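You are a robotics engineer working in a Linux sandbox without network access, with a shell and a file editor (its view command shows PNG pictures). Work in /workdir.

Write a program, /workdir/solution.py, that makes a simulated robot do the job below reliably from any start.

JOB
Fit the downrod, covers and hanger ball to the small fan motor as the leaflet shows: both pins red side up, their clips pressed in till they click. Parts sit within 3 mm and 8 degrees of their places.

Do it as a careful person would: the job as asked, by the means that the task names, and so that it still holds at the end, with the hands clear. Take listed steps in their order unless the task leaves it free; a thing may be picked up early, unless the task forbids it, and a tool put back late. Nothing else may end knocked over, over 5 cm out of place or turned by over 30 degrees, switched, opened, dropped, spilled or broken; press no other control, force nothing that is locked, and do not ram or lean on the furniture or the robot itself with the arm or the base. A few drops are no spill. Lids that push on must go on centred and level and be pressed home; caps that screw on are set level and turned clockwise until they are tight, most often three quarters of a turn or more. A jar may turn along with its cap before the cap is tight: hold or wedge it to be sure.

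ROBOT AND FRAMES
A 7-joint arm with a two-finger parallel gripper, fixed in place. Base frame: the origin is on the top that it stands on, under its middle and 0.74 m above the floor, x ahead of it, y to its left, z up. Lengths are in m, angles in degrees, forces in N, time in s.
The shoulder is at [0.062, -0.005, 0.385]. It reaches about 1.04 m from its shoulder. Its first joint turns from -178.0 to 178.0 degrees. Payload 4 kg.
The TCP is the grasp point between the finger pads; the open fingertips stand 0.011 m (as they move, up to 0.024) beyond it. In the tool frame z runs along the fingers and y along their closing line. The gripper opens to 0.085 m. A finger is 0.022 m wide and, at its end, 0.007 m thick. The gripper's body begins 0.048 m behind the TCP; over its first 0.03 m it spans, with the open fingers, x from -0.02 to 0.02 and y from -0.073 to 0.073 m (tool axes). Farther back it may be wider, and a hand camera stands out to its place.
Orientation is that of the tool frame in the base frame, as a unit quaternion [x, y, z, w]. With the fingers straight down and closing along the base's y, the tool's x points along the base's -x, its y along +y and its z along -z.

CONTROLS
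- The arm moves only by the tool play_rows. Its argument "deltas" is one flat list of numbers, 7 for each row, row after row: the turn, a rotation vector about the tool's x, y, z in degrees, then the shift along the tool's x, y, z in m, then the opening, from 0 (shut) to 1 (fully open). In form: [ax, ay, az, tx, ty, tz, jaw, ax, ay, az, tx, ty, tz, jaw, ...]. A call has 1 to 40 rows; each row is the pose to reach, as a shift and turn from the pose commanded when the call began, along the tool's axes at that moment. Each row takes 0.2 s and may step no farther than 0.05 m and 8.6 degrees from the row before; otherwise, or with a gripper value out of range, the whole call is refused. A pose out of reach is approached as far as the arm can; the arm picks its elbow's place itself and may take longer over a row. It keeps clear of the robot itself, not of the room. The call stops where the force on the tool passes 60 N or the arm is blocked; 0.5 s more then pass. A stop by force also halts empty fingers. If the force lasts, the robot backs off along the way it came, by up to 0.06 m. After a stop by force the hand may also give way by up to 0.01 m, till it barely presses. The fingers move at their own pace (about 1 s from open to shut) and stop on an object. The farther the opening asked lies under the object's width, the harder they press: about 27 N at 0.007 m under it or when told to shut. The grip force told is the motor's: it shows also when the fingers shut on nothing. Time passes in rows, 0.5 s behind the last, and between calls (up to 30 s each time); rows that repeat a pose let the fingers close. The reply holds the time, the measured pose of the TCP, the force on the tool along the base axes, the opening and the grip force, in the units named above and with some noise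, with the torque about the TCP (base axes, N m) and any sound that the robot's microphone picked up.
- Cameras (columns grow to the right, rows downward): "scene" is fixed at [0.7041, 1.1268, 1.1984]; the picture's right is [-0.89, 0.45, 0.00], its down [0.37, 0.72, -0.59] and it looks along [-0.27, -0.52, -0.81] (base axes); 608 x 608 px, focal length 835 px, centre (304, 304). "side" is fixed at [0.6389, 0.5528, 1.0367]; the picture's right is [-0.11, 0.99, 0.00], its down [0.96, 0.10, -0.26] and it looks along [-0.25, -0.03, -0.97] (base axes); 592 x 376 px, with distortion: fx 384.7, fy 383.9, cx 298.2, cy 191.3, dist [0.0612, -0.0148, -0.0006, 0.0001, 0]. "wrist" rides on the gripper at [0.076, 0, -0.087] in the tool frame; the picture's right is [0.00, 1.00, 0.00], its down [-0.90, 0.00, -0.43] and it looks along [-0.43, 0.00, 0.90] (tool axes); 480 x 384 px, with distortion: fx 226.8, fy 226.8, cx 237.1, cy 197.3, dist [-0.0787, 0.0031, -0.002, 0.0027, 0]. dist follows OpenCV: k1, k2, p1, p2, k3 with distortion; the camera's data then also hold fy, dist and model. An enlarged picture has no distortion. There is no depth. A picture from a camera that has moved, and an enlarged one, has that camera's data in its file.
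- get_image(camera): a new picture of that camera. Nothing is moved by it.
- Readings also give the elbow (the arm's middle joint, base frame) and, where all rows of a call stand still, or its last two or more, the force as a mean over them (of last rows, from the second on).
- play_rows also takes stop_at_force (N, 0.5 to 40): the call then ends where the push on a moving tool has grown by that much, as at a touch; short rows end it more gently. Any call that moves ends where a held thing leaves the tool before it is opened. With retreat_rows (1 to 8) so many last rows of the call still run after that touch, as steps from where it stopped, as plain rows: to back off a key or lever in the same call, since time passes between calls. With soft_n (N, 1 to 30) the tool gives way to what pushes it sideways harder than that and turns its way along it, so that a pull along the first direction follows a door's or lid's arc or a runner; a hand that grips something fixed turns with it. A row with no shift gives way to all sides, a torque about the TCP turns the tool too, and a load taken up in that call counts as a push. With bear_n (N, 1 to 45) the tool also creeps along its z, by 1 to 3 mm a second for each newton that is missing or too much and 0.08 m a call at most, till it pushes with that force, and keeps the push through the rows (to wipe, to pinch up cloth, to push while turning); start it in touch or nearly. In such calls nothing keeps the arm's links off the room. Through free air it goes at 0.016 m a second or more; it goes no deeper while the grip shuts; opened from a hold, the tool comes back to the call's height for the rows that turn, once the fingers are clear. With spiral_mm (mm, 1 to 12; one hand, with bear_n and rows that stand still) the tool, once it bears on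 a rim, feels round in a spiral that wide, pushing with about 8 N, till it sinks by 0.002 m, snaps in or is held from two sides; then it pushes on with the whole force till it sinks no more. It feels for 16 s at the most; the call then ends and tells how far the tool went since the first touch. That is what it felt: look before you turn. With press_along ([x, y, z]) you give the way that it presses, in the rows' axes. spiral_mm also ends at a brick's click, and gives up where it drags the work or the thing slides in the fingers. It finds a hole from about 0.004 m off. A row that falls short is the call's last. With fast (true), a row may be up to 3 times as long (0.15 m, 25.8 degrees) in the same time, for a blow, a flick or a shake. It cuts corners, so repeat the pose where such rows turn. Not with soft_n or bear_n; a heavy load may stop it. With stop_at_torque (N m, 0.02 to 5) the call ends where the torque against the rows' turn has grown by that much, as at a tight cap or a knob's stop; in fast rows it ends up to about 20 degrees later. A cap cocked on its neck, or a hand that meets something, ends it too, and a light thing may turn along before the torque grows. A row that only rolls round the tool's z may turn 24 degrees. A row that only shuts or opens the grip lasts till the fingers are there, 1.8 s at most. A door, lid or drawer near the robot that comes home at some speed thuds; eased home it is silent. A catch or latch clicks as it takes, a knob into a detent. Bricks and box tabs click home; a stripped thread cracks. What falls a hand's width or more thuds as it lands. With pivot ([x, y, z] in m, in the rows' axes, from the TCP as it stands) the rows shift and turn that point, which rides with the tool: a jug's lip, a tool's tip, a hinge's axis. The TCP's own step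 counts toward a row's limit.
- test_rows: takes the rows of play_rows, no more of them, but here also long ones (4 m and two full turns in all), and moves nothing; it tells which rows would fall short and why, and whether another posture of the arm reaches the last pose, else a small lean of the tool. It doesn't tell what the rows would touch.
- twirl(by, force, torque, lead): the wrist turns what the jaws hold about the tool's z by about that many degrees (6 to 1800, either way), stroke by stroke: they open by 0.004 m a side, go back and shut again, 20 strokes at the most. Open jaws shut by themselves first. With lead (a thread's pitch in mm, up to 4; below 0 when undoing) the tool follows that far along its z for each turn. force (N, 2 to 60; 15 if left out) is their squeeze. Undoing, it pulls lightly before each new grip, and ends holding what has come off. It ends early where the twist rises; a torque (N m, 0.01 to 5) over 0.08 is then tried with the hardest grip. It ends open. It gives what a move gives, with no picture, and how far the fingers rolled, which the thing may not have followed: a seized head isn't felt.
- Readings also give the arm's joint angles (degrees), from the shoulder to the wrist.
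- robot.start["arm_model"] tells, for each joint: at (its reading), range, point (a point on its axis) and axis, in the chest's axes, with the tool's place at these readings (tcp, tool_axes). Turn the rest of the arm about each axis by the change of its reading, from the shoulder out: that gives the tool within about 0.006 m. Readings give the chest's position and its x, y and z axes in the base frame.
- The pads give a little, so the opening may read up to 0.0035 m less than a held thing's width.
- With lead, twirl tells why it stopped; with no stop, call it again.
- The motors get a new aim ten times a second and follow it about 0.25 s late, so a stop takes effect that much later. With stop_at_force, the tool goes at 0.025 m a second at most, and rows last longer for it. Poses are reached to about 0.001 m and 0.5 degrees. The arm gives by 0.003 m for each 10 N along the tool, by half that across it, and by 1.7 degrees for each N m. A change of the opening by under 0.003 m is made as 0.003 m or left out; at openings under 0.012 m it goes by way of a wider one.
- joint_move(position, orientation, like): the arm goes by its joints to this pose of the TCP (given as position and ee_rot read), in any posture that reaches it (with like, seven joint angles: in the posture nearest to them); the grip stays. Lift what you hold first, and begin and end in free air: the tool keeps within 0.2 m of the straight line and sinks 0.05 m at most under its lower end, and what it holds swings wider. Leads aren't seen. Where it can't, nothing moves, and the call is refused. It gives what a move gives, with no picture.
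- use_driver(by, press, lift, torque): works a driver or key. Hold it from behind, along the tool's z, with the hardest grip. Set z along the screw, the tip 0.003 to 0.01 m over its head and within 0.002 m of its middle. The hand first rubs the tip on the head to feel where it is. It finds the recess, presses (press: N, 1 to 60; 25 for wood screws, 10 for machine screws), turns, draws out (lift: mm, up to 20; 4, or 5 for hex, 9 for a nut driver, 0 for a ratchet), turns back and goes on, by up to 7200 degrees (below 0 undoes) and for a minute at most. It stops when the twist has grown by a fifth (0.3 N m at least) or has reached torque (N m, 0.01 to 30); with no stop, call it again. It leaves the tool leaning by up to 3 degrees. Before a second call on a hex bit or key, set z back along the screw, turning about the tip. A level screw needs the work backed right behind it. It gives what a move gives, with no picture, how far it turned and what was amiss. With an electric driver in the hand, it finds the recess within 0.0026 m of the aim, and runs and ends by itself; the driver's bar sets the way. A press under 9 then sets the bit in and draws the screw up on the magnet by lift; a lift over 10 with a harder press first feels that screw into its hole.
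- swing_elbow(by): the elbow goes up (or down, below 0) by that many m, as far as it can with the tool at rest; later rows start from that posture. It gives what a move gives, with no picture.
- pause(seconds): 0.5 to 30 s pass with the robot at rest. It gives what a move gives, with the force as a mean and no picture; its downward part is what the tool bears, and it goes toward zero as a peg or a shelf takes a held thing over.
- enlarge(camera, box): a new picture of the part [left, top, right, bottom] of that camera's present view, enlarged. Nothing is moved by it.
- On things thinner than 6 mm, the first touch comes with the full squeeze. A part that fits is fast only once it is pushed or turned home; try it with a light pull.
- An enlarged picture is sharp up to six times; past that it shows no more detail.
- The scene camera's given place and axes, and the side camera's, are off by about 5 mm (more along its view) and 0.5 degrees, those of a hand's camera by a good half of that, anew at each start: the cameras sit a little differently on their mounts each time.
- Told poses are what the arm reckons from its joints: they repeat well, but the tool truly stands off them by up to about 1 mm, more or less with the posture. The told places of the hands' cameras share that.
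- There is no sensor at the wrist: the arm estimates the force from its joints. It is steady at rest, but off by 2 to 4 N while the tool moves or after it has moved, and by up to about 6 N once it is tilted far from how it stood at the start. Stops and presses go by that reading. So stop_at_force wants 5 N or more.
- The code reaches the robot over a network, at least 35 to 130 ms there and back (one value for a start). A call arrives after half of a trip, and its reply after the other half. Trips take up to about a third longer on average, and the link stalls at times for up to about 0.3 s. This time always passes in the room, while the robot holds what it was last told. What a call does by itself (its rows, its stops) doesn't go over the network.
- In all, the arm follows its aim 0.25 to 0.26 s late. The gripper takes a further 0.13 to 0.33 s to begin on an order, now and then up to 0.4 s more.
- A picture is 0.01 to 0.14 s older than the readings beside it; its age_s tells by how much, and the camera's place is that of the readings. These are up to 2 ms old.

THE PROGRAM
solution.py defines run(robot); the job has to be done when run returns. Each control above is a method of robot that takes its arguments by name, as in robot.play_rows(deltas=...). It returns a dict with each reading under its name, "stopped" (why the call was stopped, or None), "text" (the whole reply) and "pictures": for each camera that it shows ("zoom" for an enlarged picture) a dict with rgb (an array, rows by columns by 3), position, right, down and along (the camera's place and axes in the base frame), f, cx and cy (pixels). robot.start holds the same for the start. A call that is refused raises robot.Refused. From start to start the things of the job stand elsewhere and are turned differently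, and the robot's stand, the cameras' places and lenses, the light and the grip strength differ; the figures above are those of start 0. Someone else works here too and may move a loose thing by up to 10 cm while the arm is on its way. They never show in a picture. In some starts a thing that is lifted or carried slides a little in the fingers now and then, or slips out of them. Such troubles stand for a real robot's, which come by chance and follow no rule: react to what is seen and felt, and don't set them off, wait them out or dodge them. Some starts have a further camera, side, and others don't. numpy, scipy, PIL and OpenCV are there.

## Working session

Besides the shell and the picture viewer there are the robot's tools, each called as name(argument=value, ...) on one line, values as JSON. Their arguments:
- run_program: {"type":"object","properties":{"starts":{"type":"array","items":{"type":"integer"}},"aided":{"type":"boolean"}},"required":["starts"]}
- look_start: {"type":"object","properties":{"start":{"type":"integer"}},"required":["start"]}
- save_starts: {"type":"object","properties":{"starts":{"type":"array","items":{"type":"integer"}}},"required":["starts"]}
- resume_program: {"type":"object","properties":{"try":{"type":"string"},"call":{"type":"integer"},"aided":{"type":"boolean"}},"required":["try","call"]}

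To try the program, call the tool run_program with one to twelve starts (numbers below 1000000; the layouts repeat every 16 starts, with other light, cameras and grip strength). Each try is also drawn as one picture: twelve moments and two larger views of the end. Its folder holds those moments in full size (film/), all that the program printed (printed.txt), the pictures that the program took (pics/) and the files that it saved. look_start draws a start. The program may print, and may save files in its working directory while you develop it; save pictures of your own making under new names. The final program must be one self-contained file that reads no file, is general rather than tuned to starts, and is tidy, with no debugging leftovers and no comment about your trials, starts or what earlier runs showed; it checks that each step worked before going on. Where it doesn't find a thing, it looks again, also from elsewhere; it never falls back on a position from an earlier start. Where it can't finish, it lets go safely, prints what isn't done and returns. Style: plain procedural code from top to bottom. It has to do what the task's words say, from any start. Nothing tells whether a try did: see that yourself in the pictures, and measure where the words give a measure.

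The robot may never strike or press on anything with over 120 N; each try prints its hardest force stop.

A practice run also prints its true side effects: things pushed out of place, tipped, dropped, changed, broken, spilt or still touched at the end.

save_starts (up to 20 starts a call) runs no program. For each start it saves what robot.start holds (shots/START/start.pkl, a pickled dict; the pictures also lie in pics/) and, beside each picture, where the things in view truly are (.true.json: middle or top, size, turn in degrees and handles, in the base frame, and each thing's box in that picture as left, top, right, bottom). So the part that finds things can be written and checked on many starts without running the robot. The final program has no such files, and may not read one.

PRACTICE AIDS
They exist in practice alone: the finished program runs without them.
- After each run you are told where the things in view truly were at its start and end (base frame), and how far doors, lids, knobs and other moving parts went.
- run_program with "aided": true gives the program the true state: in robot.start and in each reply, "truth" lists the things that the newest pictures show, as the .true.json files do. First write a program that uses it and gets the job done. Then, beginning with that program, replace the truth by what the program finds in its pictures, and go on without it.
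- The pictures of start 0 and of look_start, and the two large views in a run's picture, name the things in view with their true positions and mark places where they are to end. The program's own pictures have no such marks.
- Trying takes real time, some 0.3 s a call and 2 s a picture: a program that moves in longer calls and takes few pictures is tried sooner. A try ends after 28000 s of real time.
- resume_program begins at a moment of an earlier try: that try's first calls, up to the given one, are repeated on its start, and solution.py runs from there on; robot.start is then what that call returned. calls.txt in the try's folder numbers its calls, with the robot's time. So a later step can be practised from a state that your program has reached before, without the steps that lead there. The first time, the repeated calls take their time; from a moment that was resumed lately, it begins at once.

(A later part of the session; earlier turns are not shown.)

```bash
cd /workdir; cat src/d_arm.py
```

```text
# ---------------------------------------------------------------- the arm's postures and clearance

def chain(joints):
    """The tool's pose, and each joint's point and axis, at these joint angles."""
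    arm, T = rig["arm"], np.eye(4)
    points, axes = [], []
    for point, axis, change in zip(arm["points"], arm["axes"], joints - arm["at"]):
        points.append(carry(T, point))
        axes.append(T[:3, :3] @ axis)
        step = turn(axis, change)
        step[:3, 3] = point - step[:3, :3] @ point
        T = T @ step
    return T @ arm["tool"], np.array(points), np.array(axes)


def beyond_range(joints, margin):
    low, high = rig["arm"]["range"].T
    return joints - np.clip(joints, low + margin, high - margin)


def settle(goal, joints, limits=1.0):
    """Joint angles near the given ones that reach the goal, elbow up and off the joints' ends; None if there are none."""
    for _ in range(40):
        T, points, axes = chain(joints)
        miss = np.r_[T[:3, 3] - goal[:3, 3], 5 * turn_vector(T @ inverse(goal))]
        over = beyond_range(joints, np.array([25, 3, 25, 6, 25, 10, 25]))
        J = np.vstack([np.radians(np.cross(axes, T[:3, 3] - points)).T, 5 * axes.T,
                       0.02 * np.eye(7)[2], 0.1 * limits * np.diag(over != 0), 0.03 * np.eye(7)])
        step = np.linalg.lstsq(J, -np.r_[miss, 0.02 * joints[2], 0.1 * limits * over, np.zeros(7)], rcond=None)[0]
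        joints = joints + step * min(1.0, 20 / (np.abs(step).max() + 1e-9))
        if np.abs(step).max() < 0.3:
            break
    return joints if np.linalg.norm(miss) < 4 and not (limits and beyond_range(joints, 2.5).any()) else None


def stretch(T):
    """How far the wrist is from the shoulder with the tool at T."""
    return float(np.linalg.norm(carry(T, rig["arm"]["wrist"]) - rig["arm"]["points"][1]))


def in_reach(T, spare=6.0):
    return 0.37 * rig["arm"]["span"] < stretch(T) < rig["arm"]["span"] - spare


def postures(goal, near):
    """The postures that reach the goal, the easiest first."""
    if not in_reach(goal, 2.0):
        return []
    outward = heading(carry(goal, rig["arm"]["wrist"]) - rig["arm"]["points"][0])
    plain = settle(goal, np.array([outward, 40, 0, 80, 5, 50, wrapped(heading(goal[:3, 0]) - outward)]), limits=0)
    if plain is None:
        return []
    found = []
    for seed in (wrapped(plain), wrapped(plain * [1, 1, 1, 1, 1, -1, 1] + [0, 0, 0, 0, 180, 0, 180])):
        others = [seed - 360 * np.sign(seed[k]) * np.eye(7)[k] for k in (4, 6) if abs(seed[k]) > 150]
        found += [q for q in (settle(goal, s) for s in [seed] + others) if q is not None and arm_clearance(q) > 0]
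    return sorted(found, key=lambda q: 2 * abs(q[2]) + 0.4 * abs(q[4]) + 0.6 * np.abs(q - near).max())


def kit():
    return things["board"]["T"]


def room_clearance(points):
    """How far points of the kit frame are from the leaflet, the wiring boxes beside the board and the wall."""
    x, y, z = points.T
    leaflet = np.max([np.abs(x) - 265, z - 270, 0.87 * (140 - y) + 0.5 * z], axis=0)
    return np.min([leaflet, np.max([405 - x, 40 - y, z - 45], axis=0), 470 - y], axis=0)


def clearance(points, without=()):
    """The least distance from these points to what stands on the table."""
    if "motor" not in things:
        return float(points[:, 2].min() - 240)
    least = min(room_clearance(carry(inverse(kit()), points)).min(), STAND["distance"](points).min())
    if "table" not in without:
        least = min(least, points[:, 2].min())
    for name, thing in things.items():
        if name not in without and not thing["held"] and not thing.get("lost"):
            middle, radius = thing["shape"]["bound"]
            near = points[np.linalg.norm(points - carry(thing["T"], middle), axis=1) < radius + max(least, 0)]
            if len(near):
                least = min(least, thing["shape"]["distance"](carry(inverse(thing["T"]), near)).min())
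    return float(least)


def links(joints, count):
    """Points along the middle of the upper arm, the forearm and the wrist."""
    T, points, _ = chain(joints)
    corners = [points[1], points[3], points[5], carry(T, [0, 0, -180])]
    return np.vstack([np.linspace(a, b, count) for a, b in zip(corners, corners[1:])])


def arm_clearance(joints):
    return clearance(links(joints, 6)) - 50


def hand_points(width):
    """Points all over the hand and what it holds, in the tool frame."""
    load = [carry(t["T"], t["shape"]["skin"]) for t in things.values() if t["held"]]
    return np.vstack([hand_shape(width)["skin"]] + load)


# ---------------------------------------------------------------- moving

def take_reading(reply):
    """Notes a reply. The readings differ a little from the wrist camera's data, by which the tool's pose is counted."""
    T = shift(1000 * np.asarray(reply["position"]))
    T[:3, :3] = Rotation.from_quat(reply["ee_rot"]).as_matrix()
    rig.update(reading=T, tool=shift(rig.get("offset", 0 * Z)) @ T, width=1000 * reply["width"],
               joints=np.array(reply["joint angles"], float), force=np.array(reply["force"], float), still=False)
    rig["heard"] = rig.get("heard", "") + str(reply.get("heard") or "")
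    return reply


def set_up(robot):
    start, model = robot.start, robot.start["arm_model"]
    things.clear()
    rig.clear()
    take_reading(start)
    chest = shift(1000 * np.asarray(start["chest position"]))
    chest[:3, :3] = np.transpose(start["chest axes"])
    tool = shift(1000 * np.asarray(model["tcp"]))
    tool[:3, :3] = Rotation.from_matrix(np.transpose(model["tool_axes"])).as_matrix()
    tool = chest @ tool
    points = carry(chest, 1000 * np.asarray(model["point"]))
    rig["arm"] = dict(points=points, axes=unit(np.asarray(model["axis"]) @ chest[:3, :3].T), tool=tool,
                      at=np.array(model["at"]), range=np.array(model["range"], float), wrist=carry(inverse(tool), points[5]),
                      span=np.linalg.norm(points[3] - points[1]) + np.linalg.norm(points[5] - points[3]))
    rig["arm"]["range"][1, 0] = -6.0   # farther back the upper arm comes near the pole
    rig.update(robot=robot, aim=tool.copy(), opening=FULL_OPENING, drift=np.eye(4), still=True, barred=[],
               cameras=start["pictures"], mount=inverse(tool) @ camera_pose(start["pictures"]["wrist"]),
               lens=dict(wrist=estimate(np.eye(4), [3, 3, 4, 0.3, 0.3, 0.3]),
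                         scene=estimate(np.eye(4), [5, 5, 10, 0.5, 0.5, 0.5])))


def held():
    return next((name for name, thing in things.items() if thing["held"]), None)


def check_grip(reply):
    """Notices when the held part is no longer between the fingers."""
    name = held()
    if name and ("left the tool" in str(reply["stopped"]) or rig["width"] < max(0.5, things[name]["gripped"] - 4)):
        things[name].update(T=rig["tool"] @ things[name]["T"], held=False, lost=True)
        raise Trouble(f"the {name} slipped out of the fingers")


def steps_through(poses, pace):
    """Steps of pace mm that lead from the first pose straight through the others."""
    steps = []
    for last, goal in zip(poses, poses[1:]):
        distance, angle = apart(last, goal)
        count = int(max(distance / pace, angle / min(7.0, 2 * pace))) + 1
        steps += [part_way(last, goal, k / count) for k in range(1, count + 1)]
    return steps


def rows_of(poses):
    offsets = [inverse(rig["aim"]) @ T for T in poses]
    return [float(v) for D in offsets for v in (*turn_vector(D), *D[:3, 3] / 1000, rig["opening"] / FULL_OPENING)]


def glide(*goals, pace=25.0, dwell=0, **how):
    """Moves in straight lines through the goals. Returns why the move stopped early, or None."""
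    steps = steps_through([rig["aim"], *goals], pace) + [goals[-1]] * dwell
    for first in range(0, len(steps), 40):
        poses = steps[first:first + 40]
        reply = take_reading(rig["robot"].play_rows(deltas=rows_of(poses), **how))
        distance, angle = apart(rig["reading"], poses[-1])
        stopped = reply["stopped"] or ("it fell short" if distance > 20 or angle > 6 else None)
        rig["aim"] = (rig["reading"] if stopped else poses[-1]).copy()
        check_grip(reply)
        if stopped:
            return stopped
    return None


def set_jaws(opening):
    """Orders an opening for the empty hand and waits for the fingers."""
    before, rig["opening"] = rig["width"], opening
    if abs(before - opening) > 1:
        glide(rig["aim"])
    for _ in range(3):
        if opening > before + 2 and abs(rig["width"] - opening) > 1.5:
            glide(rig["aim"], dwell=2)


def raised(T, height):
    """T lifted by so much, and drawn in or pushed out as far as the arm's reach asks."""
    T = shift(0, 0, height) @ T
    outward = unit((carry(T, rig["arm"]["wrist"]) - rig["arm"]["points"][1]) * [1, 1, 0])
    for _ in range(20 if height else 0):
        if not in_reach(T):
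            T = shift(outward * (5 if stretch(T) < 0.6 * rig["arm"]["span"] else -5)) @ T
    return T


def joint_path(first, last, step):
    return np.linspace(first, last, int(np.abs(last - first).max() / step) + 4)


def swing_is_clear(first, last, points, wide=False):
    """Whether turning all joints evenly from one posture to the other keeps clear and near the straight line.

    A wide berth is kept all the way; a narrow one may shrink towards the ends."""
    path = joint_path(first, last, 3)
    poses = [chain(q)[0] for q in path]
    track = np.array([T[:3, 3] for T in poses])
    line = np.linspace(track[0], track[-1], 20)
    if np.linalg.norm(track[:, None] - line, axis=2).min(axis=1).max() > 170:
        return False
    if track[:, 2].min() < min(track[0, 2], track[-1, 2]) - 40:
        return False
    if np.ptp(track[:, :2], axis=0).max() > 80 and min(carry(T, points)[:, 2].min() for T in poses) < OVER_LOOSE_PARTS:
        return False
    arm_room, length = min(0.0, arm_clearance(first) - 1), sum(sum(apart(A, B)) for A, B in zip(poses, poses[1:]))
    for T, q in zip(poses, path):
        from_ends = min(sum(apart(T, end)) for end in (poses[0], poses[-1]))
        berth = min(48, 8 + length / 4) if wide else min(18, 8 + from_ends / 5)
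        if clearance(carry(T, points)) < berth or arm_clearance(q) < arm_room:
            return False
    return True


def climb(T, joints, level, points):
    """Poses from T up to this level, the hand getting more upright if it has to, and the last posture; None if barred."""
    height = level - T[2, 3]
    if height <= 0:
        return [T], joints
    room, erect = min(3.0, clearance(carry(T, points)) - 0.5), turn_vector(aligning(T[:3, 2], -Z))
    for share in (0, 0.4, 0.8):
        poses = [T, raised(T, min(40.0, 0.4 * height)), raised(turned_about(T, T[:3, 3], turn(erect, share)), height)]
        end = settle_near(poses[-1], joints)
        if end is not None and not beyond_range(end, 2).any() and all(
                clearance(carry(step, points)) > room for step in steps_through(poses, 15)):
            return poses, end
    return None


def routes(goal):
    """Ways to the goal: the poses to rise through, the postures to swing through and the poses to come down through."""
    points, ends, climbs = hand_points(rig["width"]), postures(goal, rig["joints"]), {}
    choices = product(range(len(ends)), (1, 2, 3), (True, False))
    for rank, hops, wide in sorted(choices, key=lambda choice: np.dot(choice, [1.5, 1, -1.2])):
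        for level in (0, *range(130, 431, 30)):
            for T, joints in (rig["aim"], rig["joints"]), (goal, ends[rank]):
                if (level, *joints) not in climbs:
                    climbs[level, *joints] = climb(T, joints, level, points)
            up, down = climbs[level, *rig["joints"]], climbs[level, *ends[rank]]
            stops = np.linspace(up[1], down[1], hops + 1) if up and down else []
            if len(stops) and all(swing_is_clear(p, q, points, wide) for p, q in zip(stops, stops[1:])):
                yield up[0][1:], [(chain(q)[0], q) for q in stops[1:-1]] + [(down[0][-1], down[1])], down[0][-2::-1]
                break


def settle_near(goal, joints):
    """The posture in which a short straight move from these joint angles ends."""
    for _ in range(14):
        T, points, axes = chain(joints)
        miss, over = np.r_[T[:3, 3] - goal[:3, 3], 5 * turn_vector(T @ inverse(goal))], beyond_range(joints, 4)
        J = np.vstack([np.radians(np.cross(axes, T[:3, 3] - points)).T, 5 * axes.T, np.diag(over != 0), 0.3 * np.eye(7)])
        step = np.linalg.lstsq(J, -np.r_[miss, over, np.zeros(7)], rcond=None)[0]
        joints = joints + step * min(1.0, 12 / (np.abs(step).max() + 1e-9))
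    return joints if np.linalg.norm(miss) < 5 else None


def way_is_clear(poses, rooms):
    """Whether the arm can go straight from where it is through the poses, the hand keeping so much room on the way to each."""
    points, joints = hand_points(rig["width"]), rig["joints"]
    arm_room = min(5.0, arm_clearance(joints) - 1)
    for last, goal, room in zip([rig["aim"], *poses], poses, rooms):
        for T in steps_through([last, goal], 15):
            joints = settle_near(T, joints) if in_reach(T, 3) and clearance(carry(T, points)) > room else None
            if joints is None or beyond_range(joints, 3).any() or arm_clearance(joints) < arm_room:
                return False
    return not beyond_range(joints, 20)[::2].any()


def swing(T, joints):
    """Turns the joints to this pose and posture; if that is refused, goes by rows or in halves. Returns whether the arm could."""
    robot = rig["robot"]
    try:
        reply = take_reading(robot.joint_move(position=(T[:3, 3] / 1000).tolist(), like=joints.tolist(),
                                              orientation=Rotation.from_matrix(T[:3, :3]).as_quat().tolist()))
        rig["aim"] = (T if apart(rig["reading"], T)[0] < 5 else rig["reading"]).copy()
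        check_grip(reply)
        stopped = reply["stopped"]
    except robot.Refused:
        poses = [chain(q)[0] for q in joint_path(rig["joints"], joints, 12)[1:-1]] + [T]
        if "fall short" in robot.test_rows(deltas=rows_of(poses))["text"]:
            half, before = (joints - rig["joints"]) / 2, rig["joints"]
            if np.abs(half).max() < 30 or not swing(chain(before + half)[0], before + half):
                return False
            return np.abs(before + half - rig["joints"]).max() < 25 and swing(T, joints)
        stopped = glide(*poses)
    rig["drift"] = np.eye(4)
    if stopped:
        raise Trouble("the arm was stopped on its way")
    return True


def stand_tall():
    """Lifts the hand high and turns it upright. Returns whether that changed anything."""
    points = hand_points(rig["width"])
    up = climb(rig["aim"], rig["joints"], 350, points)
    if up is None:
        return False
    top = up[0][-1]
    upright = raised(turned_about(top, top[:3, 3], aligning(top[:3, 2], -Z)), 20)
    if sum(apart(upright, rig["aim"])) < 30 or any(clearance(carry(T, points)) < 15 for T in steps_through([top, upright], 15)):
        return False
    glide(*up[0][1:], upright)
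    return True


def low_way(goal, floor, room):
    """Poses that lead up, across and down to the goal, over this height and this far from things; None if there are none."""
    points, ends = hand_points(rig["width"]), (rig["aim"], goal)
    heights = [carry(T, points)[:, 2].min() for T in ends]
    for more in (0, 25, 60, 110):
        first, last = (raised(T, max(floor, *heights) + more - height) for T, height in zip(ends, heights))
        step = shift(last[:3, 3] - first[:3, 3])
        for between in first, inverse(step) @ last, step @ first:
            if way_is_clear([first, between, last, goal], [3, room, room, 3]):
                return first, between, last, goal
    return None


def travel(goal):
    """Goes to the goal over everything that stands on the table; where there is no way, from higher up."""
    for _ in range(8):
        start = rig["aim"]
        for up, hops, down in routes(goal):
            if up:
                glide(*up)
            if swing_is_clear(rig["joints"], hops[0][1], hand_points(rig["width"])) and all(swing(*hop) for hop in hops):
                if down:
                    glide(*down)
                if apart(goal, rig["reading"])[0] < 6:
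                    return
            if rig["aim"] is not start:
                break
        else:
            if not stand_tall():
                break
    rig["barred"].append(goal)
    raise Trouble("the arm found no clear way")


def travel_low(goal, floor, room, **how):
    """Goes to the goal by a short and low way if there is one, so that what is held can't fall far."""
    poses, rig["drift"] = low_way(goal, floor, room), np.eye(4)
    if poses is None or glide(*poses, **how):
        travel(goal)


# ---------------------------------------------------------------- taking pictures

def come_to_rest():
    if not rig["still"]:
        check_grip(take_reading(rig["robot"].pause(seconds=0.6)))
        rig["still"] = True


def snapshot(camera):
    come_to_rest()
    return make_view(rig["robot"].get_image(camera=camera)["pictures"][camera], camera)


def enlargement(camera, box):
    come_to_rest()
    return rig["robot"].enlarge(camera=camera, box=[int(v) for v in np.round(box)])["pictures"]["zoom"]


def close_up(camera, point, size):
    """An enlarged view that takes in about size mm around a point."""
    come_to_rest()
    whole = rig["cameras"][camera]
    told = rig["tool"] @ rig["mount"] if camera == "wrist" else camera_pose(whole)
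    local = carry(inverse(told @ rig["lens"][camera]["T"]), point)
    flat = np.clip(local[:2] / max(local[2], 1.0), -1.3, 1.3)
    bend = whole["dist"][0] if whole.get("dist") is not None else 0.0
    frame = np.array(whole["rgb"].shape[1::-1], float)
    half = frame / 2 * np.clip(size * whole["f"] / max(local[2], 1.0) / frame[1], 1 / 6, 0.9)
    middle = np.clip(whole["f"] * flat * (1 + bend * flat @ flat) + [whole["cx"], whole["cy"]], half, frame - half)
    view = make_view(enlargement(camera, np.r_[middle - half, middle + half]), camera)
    if camera == "wrist":
        rig.update(tool=view["tool"].copy(), offset=(view["tool"] - rig["reading"])[:3, 3])
    return view


def mosaic():
    """One sharp view of all that the wrist camera sees beyond the fingers, put together from four enlargements."""
    frame = np.tile(rig["cameras"]["wrist"]["rgb"].shape[1::-1], 2)
    pictures = [enlargement("wrist", frame * [u, v, u + 0.37, v + 0.37]) for u in (0.15, 0.48) for v in (0, 0.33)]
    f = pictures[0]["f"]
    starts = np.array([(-p["cx"] * f / p["f"], -p["cy"] * f / p["f"]) for p in pictures])
    ends = starts + [frame[:2] * f / p["f"] for p in pictures]
    corner = np.sort(starts, axis=0)[1]
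    size = tuple((np.sort(ends, axis=0)[-2] - corner).astype(int).tolist())
    total, weights = 0.0, 0.0
    for picture, start in zip(pictures, starts):
        k, rgb = f / picture["f"], np.ascontiguousarray(picture["rgb"])
        into = np.c_[k * np.eye(2), start - corner + (k - 1) / 2]
        ramps = [np.minimum(np.arange(n), np.arange(n)[::-1]).clip(0, 25) ** 2 + 1.0 for n in rgb.shape[:2]]
        weight = cv2.warpAffine(np.outer(*ramps).astype(np.float32), into, size)[..., None] + 1e-6
        total = total + weight * cv2.warpAffine(rgb, into, size, borderMode=cv2.BORDER_REPLICATE)
        weights = weights + weight
    return make_view(dict(pictures[0], rgb=total / weights + 0.5, cx=-corner[0], cy=-corner[1]), "wrist")


def looking_at(point, azimuth, lean, distance):
    """The tool's pose that puts the point in the middle of the wrist picture."""
    return shift(point) @ hand_turn(azimuth, lean) @ shift(-carry(rig["mount"], [0, 0, distance]))


def can_stand(T, room, width=None, without=()):
    points = carry(T, hand_points(rig["width"] if width is None else width))
    return in_reach(T) and clearance(points, without) > room and bool(postures(T, rig["joints"]))


def look_from(point, azimuth, lean, distance):
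    """Brings the wrist camera to look at the point, as nearly from the given side as the arm and the room allow."""
    options = [(abs(a) / 3 + abs(b) + c / 3, a, b, c) for a in range(-180, 180, 15)
               for b in range(-50, 41, 10) for c in (0, 30, 70, 120, 180) if abs(lean + b) <= 56]
    poses = (looking_at(point, azimuth + a, lean + b, distance + c) for _, a, b, c in sorted(options))
    for T in islice((T for T in poses if can_stand(T, 22)), 0, 60, 20):
        with suppress(Trouble):
            return travel(T)
    raise Trouble("the camera can't be brought there")
```

```bash
cd /workdir; ls runs | tail -15; cat sl.sh; cat t/trace.py; grep -h -o "heard[^,}]*" runs/03[6-9]_*/log.txt 2>/dev/null | sed 's/[0-9.]\+/N/g' | sort | uniq -c | sort -rn | head -20
```

```text
038_start285
038_start286
038_start287
039_start288
039_start289
039_start290
039_start291
039_start292
039_start293
039_start294
039_start295
039_start296
039_start297
039_start298
039_start299
#!/bin/bash
# sl.sh RUN FROMPATTERN NLINES [nth]: compact log excerpt
n=$(grep -n -- "$2" runs/$1/log.txt | sed -n "${4:-1}p" | cut -d: -f1)
tail -n +$n runs/$1/log.txt | grep -v "enlarge\|pause\|get_image\|view.*scene\|rod change" | sed 's/  */ /g; s/\. / /g; s/\.\]/]/g; s/OBSERVE//; s/drift.*//; s/.stop_at_force.: //; s/change.*now//; s/row.*//; s/play_//; s/view \([0-9]*\) wrist/v\1/; s/\[ /[/g; s/ \]/]/g' | cut -c1-150 | head -$3 | awk '{ if ($1 ~ /^v[0-9]/ || $1=="ok" || $1=="BAD") printf "%s", $0; else print }'


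# ======== development tracing
import pickle, time, traceback
np.set_printoptions(precision=1, suppress=True, linewidth=200)
_log = [None]; _n = [0]; _t0 = time.time()
def log(*a):
    if _log[0] is None: _log[0] = open('log.txt', 'a', buffering=1)
    print(*a, file=_log[0])
def pose_text(T):
    return '%s %s' % (np.round(T[:3, 3], 1), np.round(Rotation.from_matrix(T[:3, :3]).as_euler('ZYX', degrees=True), 1))
def in_kit(T):
    return inverse(kit()) @ T if 'motor' in things else T
class Traced:
    def __init__(s, robot): s.r = robot; s.start = robot.start; s.Refused = robot.Refused; s.n = 0
    def __getattr__(s, name):
        def call(**k):
            extra = {a: b for a, b in k.items() if a not in ('deltas', 'position', 'orientation', 'like')}
            try: r = getattr(s.r, name)(**k)
            except s.Refused as e:
                log('  REFUSED', name, e, np.round(k.get('like', 0))); raise
            s.n += 1
            if 'position' in r:
                T = shift(1000 * np.array(r['position'])); T[:3, :3] = Rotation.from_quat(r['ee_rot']).as_matrix()
                known = ('stopped', 'text', 't', 'position', 'ee_rot', 'force', 'wrist_torque', 'width', 'grasp_force', 'joint angles', 'elbow', "joints allow a turn about the tool's z of", 'chest position', 'chest axes', 'truth', 'pictures')
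                log(' #%d' % s.n, name[:5], extra or '', 't', r['t'], pose_text(in_kit(T)), 'F', in_kit(np.eye(4))[:3, :3] @ r['force'], 'w', round(r['width'] * 1000, 1), ('STOP ' + r['stopped'][11:50]) if r['stopped'] else '', {a: b for a, b in r.items() if a not in known and a != 'mean force' and not a.startswith('stopped')} or '', np.round(r['joint angles']).astype(int) if name == 'joint_move' else '')
            else: log(' #%d' % s.n, name, k.get('camera', r['text'][:200]))
            if 'truth' in r: rig['truth'] = r['truth']
            return r
        return call
_make_view = make_view
def make_view(picture, camera):
    v = _make_view(picture, camera); _n[0] += 1; v['id'] = _n[0]
    with open('view%03d.pkl' % _n[0], 'wb') as f:
        pickle.dump(dict(picture={k: (cv2.imencode('.png', np.asarray(x).astype(np.uint8))[1] if k == 'rgb' else x) for k, x in picture.items()}, camera=camera, joints=rig['joints'], arm=rig['arm'], tool=rig['tool'], width=rig['width'], mount=rig['mount'], drift=rig['drift'], call=getattr(rig['robot'], 'n', 0),
                         lens={k: l['T'] for k, l in rig['lens'].items()}, things={k: (t['T'], t['held']) for k, t in things.items()}, truth=rig.get('truth')), f)
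    log('   view', _n[0], camera)
    return v

def checkpoint(label):
    n = rig['robot'].n
    state = dict(rig={k: v for k, v in rig.items() if k != 'robot' and not isinstance(k, tuple)}, things={k: {a: b for a, b in t.items() if a != 'shape'} for k, t in things.items()}, n=n, view=_n[0])
    pickle.dump(state, open('state%03d.pkl' % n, 'wb')); log('==== checkpoint', label, 'call', n)
def restore(robot, run, n):
    state = pickle.load(open('/workdir/runs/%s/state%03d.pkl' % (run, n), 'rb'))
    rig.clear(); things.clear(); rig.update(state['rig'], robot=Traced(robot)); rig['robot'].n = state['n']; _n[0] = state['view']
    for k, t in state['things'].items(): things[k] = dict(t, shape=SHAPES[k.split()[-1]])
    log('restored', run, n, 'off by', np.array(robot.start['position']) * 1000 - rig['tool'][:3, 3] if 'position' in robot.start else '')

def _wrap(name, after):
    f = globals()[name]
    def g(*a, **k):
        t = time.process_time(); before = {n: th['T'] for n, th in things.items()}
        r = f(*a, **k)
        try: after(r, before, time.process_time() - t, *a, **k)
        except Exception as e: log('trace hook failed', name, repr(e))
        return r
    globals()[name] = g
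_last = {}
_wrap('fit', lambda r, b, t, *a, **k: _last.update(found=r.round(2).tolist()))
def _obs(r, before, t, views, free, fixed=()):
    log('OBSERVE', 'ok' if r > SEEN else 'BAD', free, list(fixed), '%.2f' % r, _last['found'][:2], 'drift', pose_text(rig['drift']))
    for n in free:
        m = ''
        if n in SEATS and SEATS[n][0] in things and misfit(n)[1] < 40: m = 'misfit %s' % np.round(misfit(n), 1)
        log('     ', n, 'change', pose_text(inverse(before[n]) @ things[n]['T']), 'now', pose_text(in_kit(pose_of(n))), m)
_wrap('observe', _obs)
def _lik(r, before, t, views, name, guesses, resting=False):
    log('LIKELIEST', name, 'of', len(guesses), 'q %.2f colour %.2f' % r[:2], pose_text(inverse(things[name]['T']) @ r[2]['T'] if r[2]['held'] else in_kit(r[2]['T'])), 'cpu %.0f' % t)
_wrap('likeliest', _lik)
_wrap('recognise', lambda r, b, t, name, T, fallen=None: log('RECOGNISE', name, r, fallen, pose_text(in_kit(T)), 'cpu %.0f' % t))
_wrap('finds_it_slid', lambda r, b, t, name, g: log('SLID?', name, r))
_wrap('stations_of', lambda r, b, t, name: log('STATIONS', name, np.round(r[:2]).tolist()) if 'clip' in name else None)
_wrap('shows_clip', lambda r, b, t, name, s: log('shows', s[0], r))
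def _plan(r, before, t, name, goals, *a, **k):
    log('PLAN', name, 'cpu %.0f' % t, None if r is None else (pose_text(r[0]['T']), 'w %.0f cost %.0f' % (r[0]['width'], r[0]['cost']), 'place ' + pose_text(in_kit(r[2])) if r[2] is not None else 'direct short %.0f roll %.0f' % (r[1]['short'], r[1]['roll'])))
_wrap('plan_taking', _plan)
_wrap('calibrate', lambda *a: log('CALIBRATE', _last['found'], pose_text(rig['lens']['wrist']['T'])))
_wrap('calibrate_scene_camera', lambda *a: log('SCENE', _last['found'], pose_text(rig['lens']['scene']['T'])))
_wrap('survey', lambda *a: checkpoint('survey'))
def _done(r, b, t, name):
    log('DONE', name, np.round(misfit(name), 1), pose_text(in_kit(pose_of(name)))); rig['done'] = rig.get('done', []) + [name]; checkpoint(name)
_wrap('fit_part', _done)
def _announce(name):
    f = globals()[name]
    def g(*a, **k):
        log('>>', name, *[x for x in a if isinstance(x, (str, float, int))]); return f(*a, **k)
    globals()[name] = g
for _f in ('pick', 'lift', 'lay_down', 'bring_in', 'slide_home', 'push_through', 'click_home', 'let_go', 'recover', 'put_aside', 'inspect_pin', 'find_hole', 'press_down', 'roll_upright', 'stand_tall', 'search', 'press_from_above', 'square_up', 'right_pin', 'inspect_clip', 'show_pin'): _announce(_f)
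def _trouble(self, *a): log('TROUBLE', *a); Exception.__init__(self, *a)
Trouble.__init__ = _trouble
_wrap('low_way', lambda r, b, t, g, *a: log('LOW', held(), r and [int(T[2, 3]) for T in r], 'cpu %.0f' % t))
     92 heard': 'snap'
      9 heard': 'thud'
      1 heard': 'thud
```

```bash
cd /workdir; python3 -m t.up 039 2>&1 | tail -30
```

```text
299 snap Fz 3 Fy -1.5 dz -5.1 -6.1 dy -0.2 lean -0 pin y +0.6 -> +0.1 roll -0 low [0] [0] [0]
298 snap Fz 5 Fy -0.9 dz -4.5 -5.4 dy +0.2 lean 0 pin y -0.1 -> -0.4 roll -1 low [1] [0] [1]
290 snap Fz 8 Fy +0.6 dz -5.4 -7.9 dy +0.1 lean -1 pin y -0.2 -> +0.3 roll +2 low [6] [5] [5]
288 snap Fz 9 Fy -0.5 dz -6.0 -7.0 dy +0.1 lean -0 pin y -0.4 -> -0.0 roll -1 low [0] [0] [0]
292 snap Fz 9 Fy +1.5 dz -5.1 -6.0 dy +0.6 lean 0 pin y +0.4 -> +0.6 roll -2 low [0] [0] [0]
291 snap Fz 11 Fy +0.1 dz -5.9 -7.0 dy +0.2 lean 0 pin y +0.1 -> -0.6 roll -1 low [0] [0] [0]
289 snap Fz 12 Fy +1.4 dz -5.8 -6.6 dy +0.0 lean 0 pin y -0.5 -> -0.2 roll -0 low [3] [3] [2]
294 snap Fz 14 Fy +2.1 dz -5.5 -6.5 dy -0.2 lean -0 pin y +0.0 -> -0.1 roll -0 low [1] [0] [0]
295 snap Fz 14 Fy +2.1 dz -7.7 -11.3 dy +0.4 lean 1 pin y -0.1 -> -1.5 roll -10 low [0] [3] [15]
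293 snap Fz 15 Fy +1.5 dz -5.0 -7.9 dy +0.0 lean -0 pin y +0.6 -> -0.0 roll -3 low [0] [0] [0]
296 NO   Fz 33 Fy -1.3 dz -7.6 -7.7 dy -0.3 lean -0 pin y -0.5 -> -1.6 roll -9 low [0] [1] [2]
```

```bash
cd /workdir; cat t/up.py; ./sl.sh 039_start295 ">> click_home upper" 70
```

```text
# upper clip's in-pad press: force, slide, pin roll, and the lower pin's true tilt before and after
import pickle,sys,re,glob,numpy as np
num=lambda s:np.array([float(x) for x in s.split()])
np.set_printoptions(linewidth=220,precision=1,suppress=True)
P=re.compile(r'#\d+ play_.*? t [\d.]+ \[([^\]]*)\] \[([^\]]*)\] F \[([^\]]*)\] w ([\d.]+)')
W=lambda ls:[int(m[1]) for l in ls if (m:=re.match(r'\s+view (\d+) scene',l))]
out=[]
for b in sys.argv[1:]:
  for d in sorted(glob.glob(f'runs/{b}_start*')):
    L=open(d+'/log.txt').read().split('\n')
    i=[k for k,l in enumerate(L) if l.startswith('>> click_home upper')]
    if not i: continue
    i=i[0]; pre=[P.search(l) for l in L[:i] if P.search(l)][-1]; steps=[]; snap=False
    for k,l in enumerate(L[i:]):
        if l.startswith('   view'): break
        m=P.search(l)
        if m and not snap: steps.append(m); snap='snap' in l
    pn=[re.search(r'now \[([^\]]*)\] \[([^\]]*)\]',l) for l in L[i:] if 'upper pin change' in l][:1]
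    p0=re.search(r'now \[([^\]]*)\] \[([^\]]*)\]',[l for l in L[:i] if 'upper pin change' in l][-1])
    def tilt(v):
        tr=pickle.load(open(f'{d}/view{v:03d}.pkl','rb'))['truth'] or []
        return [t['tilt'] for t in tr if 'pin' in t['name'] and abs(t['centre'][2]-.107)<.004][:1]
    j=[k for k,l in enumerate(L) if k>i and l.startswith('>> inspect_clip')][0]
    F=np.array([num(s[3])-num(pre[3]) for s in steps]); dp=np.array([num(s[1])-num(pre[1]) for s in steps])
    out.append((F[:,2].max(),' '.join(map(str,[d[-3:],'snap' if snap else 'NO  ','Fz %.0f'%F[:,2].max(),'Fy %+.1f'%F[-2,1],'dz %.1f %.1f'%(dp[-2,2],dp[-1,2]),'dy %+.1f'%dp[-2:,1].mean(),'lean %.0f'%num(pre[2])[1],'pin y %+.1f ->'%num(p0[1])[1],pn and '%+.1f roll %+.0f'%(num(pn[0][1])[1],num(pn[0][2])[2]),'low',tilt(W(L[:i])[-1]),tilt(W(L[i:])[0]),tilt(W(L[j:])[0])]))))
for _,l in sorted(out): print(l)
>> click_home upper clip
>> press_down upper clip 9.883582427999443
 #630  t 974.3 [-20.6 5.1 279.9] [-88.3 1.3 179.8] F [1.7 -0.3 2.2] w 1.2 
 #631  t 975.3 [-20.7 4.9 278.9] [-88.3 1.3 179.8] F [0.8 -0.2 1.7] w 1.2 
 #632  t 976.3 [-20.8 5.2 278] [-88.3 1.3 179.8] F [1.1 -0.1 1.9] w 1.2 
 #633  t 977.4 [-21.5 5.6 276.5] [-88.3 1.3 179.8] F [0.9 -0.1 2.7] w 1.2 
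 #634  t 978.4 [-20.8 5.2 275.9] [-88.3 1.3 179.8] F [0.2 -0.2 5.3] w 1.2 
 #635  t 979.4 [-20.5 5 275.7] [-88.3 1.3 179.8] F [0.1 0.2 6.7] w 1.2 
 #636  t 980.5 [-20.9 4.9 275.5] [-88.4 1.4 -179.8] F [-0 0.3 7.8] w 1.2 
 #637  t 981.5 [-21 4.7 275.5] [-88.4 1.4 -179.8] F [0.2 0.4 9.2] w 1.2 
 #638  t 982.5 [-21 4.8 275.5] [-88.4 1.3 -179.6] F [-0.1 0.7 11.1] w 1.6 
 #639  t 983.5 [-20.4 5.2 275.2] [-88.4 1.3 -179.6] F [-1.1 0.3 12.4] w 1.6 
 #640  t 984.6 [-20.9 5.7 274.7] [-88.4 1.3 -179.6] F [-0.4 0.9 13.3] w 1.6 
 #641  t 985.6 [-20.8 5.2 274.2] [-88.4 1.3 -179.6] F [-1.2 2.4 15.7] w 1.6 
 #642  t 986.6 [-21.3 5.8 273.3] [-88.3 1.3 -179.6] F [-0.8 2.1 16.6] w 1.6 
 #643  t 987.6 [-21.9 5.2 269.7] [-88.3 1.4 -179.8] F [-0.9 1.7 14.3] w 1.2 {'heard': 'snap'} 
 #644  t 989.1 [-21.8 5.2 270.1] [-88.4 1.5 -179.9] F [0.5 -0.2 5.9] w 1.2 
 #645  t 990.1 [-20.3 5.7 270.7] [-88.4 1.5 -179.9] F [-0.1 -0.7 5.6] w 1.2 
 v281 ok ['upper pin', 'ball', 'rod'] [] 0.96 [[0.94, 0.72], [0.97, 0.67]]  upper pin  [14.7 -1.5 227.1] [3.6 -1.9 -9.8] misfit [0.1 0.6 10.2]
 ball  [-0.6 -1.6 194.6] [2.9 -1.4 1.5] misfit [-0.2 1 2.4]
 #649  {8} t 993.8 [-20.3 1.6 271.7] [-88.3 6.5 -179.9] F [0.5 0.7 6.1] w 1.2 
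 v283 ok ['upper pin', 'ball', 'rod'] [] 0.94 [[0.96, 0.71], [0.93, 0.67]]  upper pin  [14.3 -2 227.1] [3.6 -2.7 -5.2] misfit [0.1 0.6 6.1]
 ball  [-0.9 -1.8 194.6] [3.4 -1.7 1.9] misfit [-0.2 1.4 3.1]
 #653  {8} t 997.2 [-19.7 -1.2 272.1] [-88.3 10.9 -179.9] F [0.1 1.3 6.3] w 1.2 
 v285 ok ['upper pin', 'ball', 'rod'] [] 0.95 [[0.96, 0.73], [0.95, 0.67]]  upper pin  [15.2 -2.1 227.5] [3.4 -2.7 -0.6] misfit [0.2 0.7 3.3]
 ball  [-0.2 -1.8 195] [3.6 -1.5 1.8] misfit [0.4 0.7 3.1]
>> let_go upper clip
 #657  t 1001.1 [-19.9 -0.9 271.7] [-88.3 11 -180] F [0.5 -0.2 1.6] w 5.6 
 #658  {10} t 1003.0 [-20 1.9 287.2] [-88.3 10.9 -179.9] F [0.3 1 -0.8] w 5.6 
 #659  t 1005.5 [-20.2 2.4 337.2] [-88.3 11 -180] F [-0.5 -1 -0.3] w 5.6 
>> inspect_clip upper clip
 #660  t 1006.9 [-20.2 2.4 339.9] [-88.3 11 -180] F [-0.3 -1.1 0.4] w 5.6 
 #661 joint t 1010.9 [-62.6 -4.8 339.9] [-178.5 25.2 -180] F [1.3 0.6 3.2] w 5.6 [48 11 1 114 -28 40 -116]
 #662  t 1012.0 [-63.2 -5.2 309.9] [-178.4 25.2 -179.9] F [2.4 1.1 4.2] w 5.6 
 v287 ok ['ball'] [] 0.56 [[0.57, 0.99], [0.57, 1.0]]  ball  [1 0.8 195] [3.6 -1.5 1.8] misfit [0.4 3.6 3.1]
 v289LIKELIEST upper clip of 5 q 0.99 colour 1.00 [-20.6 -1.5 216.7] [1.5 0.6 -0.5] cpu 1
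 ok ['upper clip', 'upper pin', 'ball'] [] 0.99 [[0.98, 0.91], [1.0, 0.43]]  upper clip  [-20.9 -0.9 217] [1.3 1 -0.3] misfit [0.8 1.3 1.1]
 upper pin  [16.9 0.6 227.1] [2.6 -1.7 -1] misfit [0.7 0.1 2.3]
 ball  [0.3 0.3 195.2] [3 -0.3 0.3] misfit [0.6 0.3 1.5]
DONE upper clip [0.8 1.3 1.1] [-20.9 -0.9 217] [1.3 1 -0.3]
==== checkpoint upper clip call 667
 #668  {15} t 1018.3 [-62.1 -5.3 371.5] [-178.4 25.3 180] F [1.4 0.2 0.9] w 5.6 
END real 1594
```

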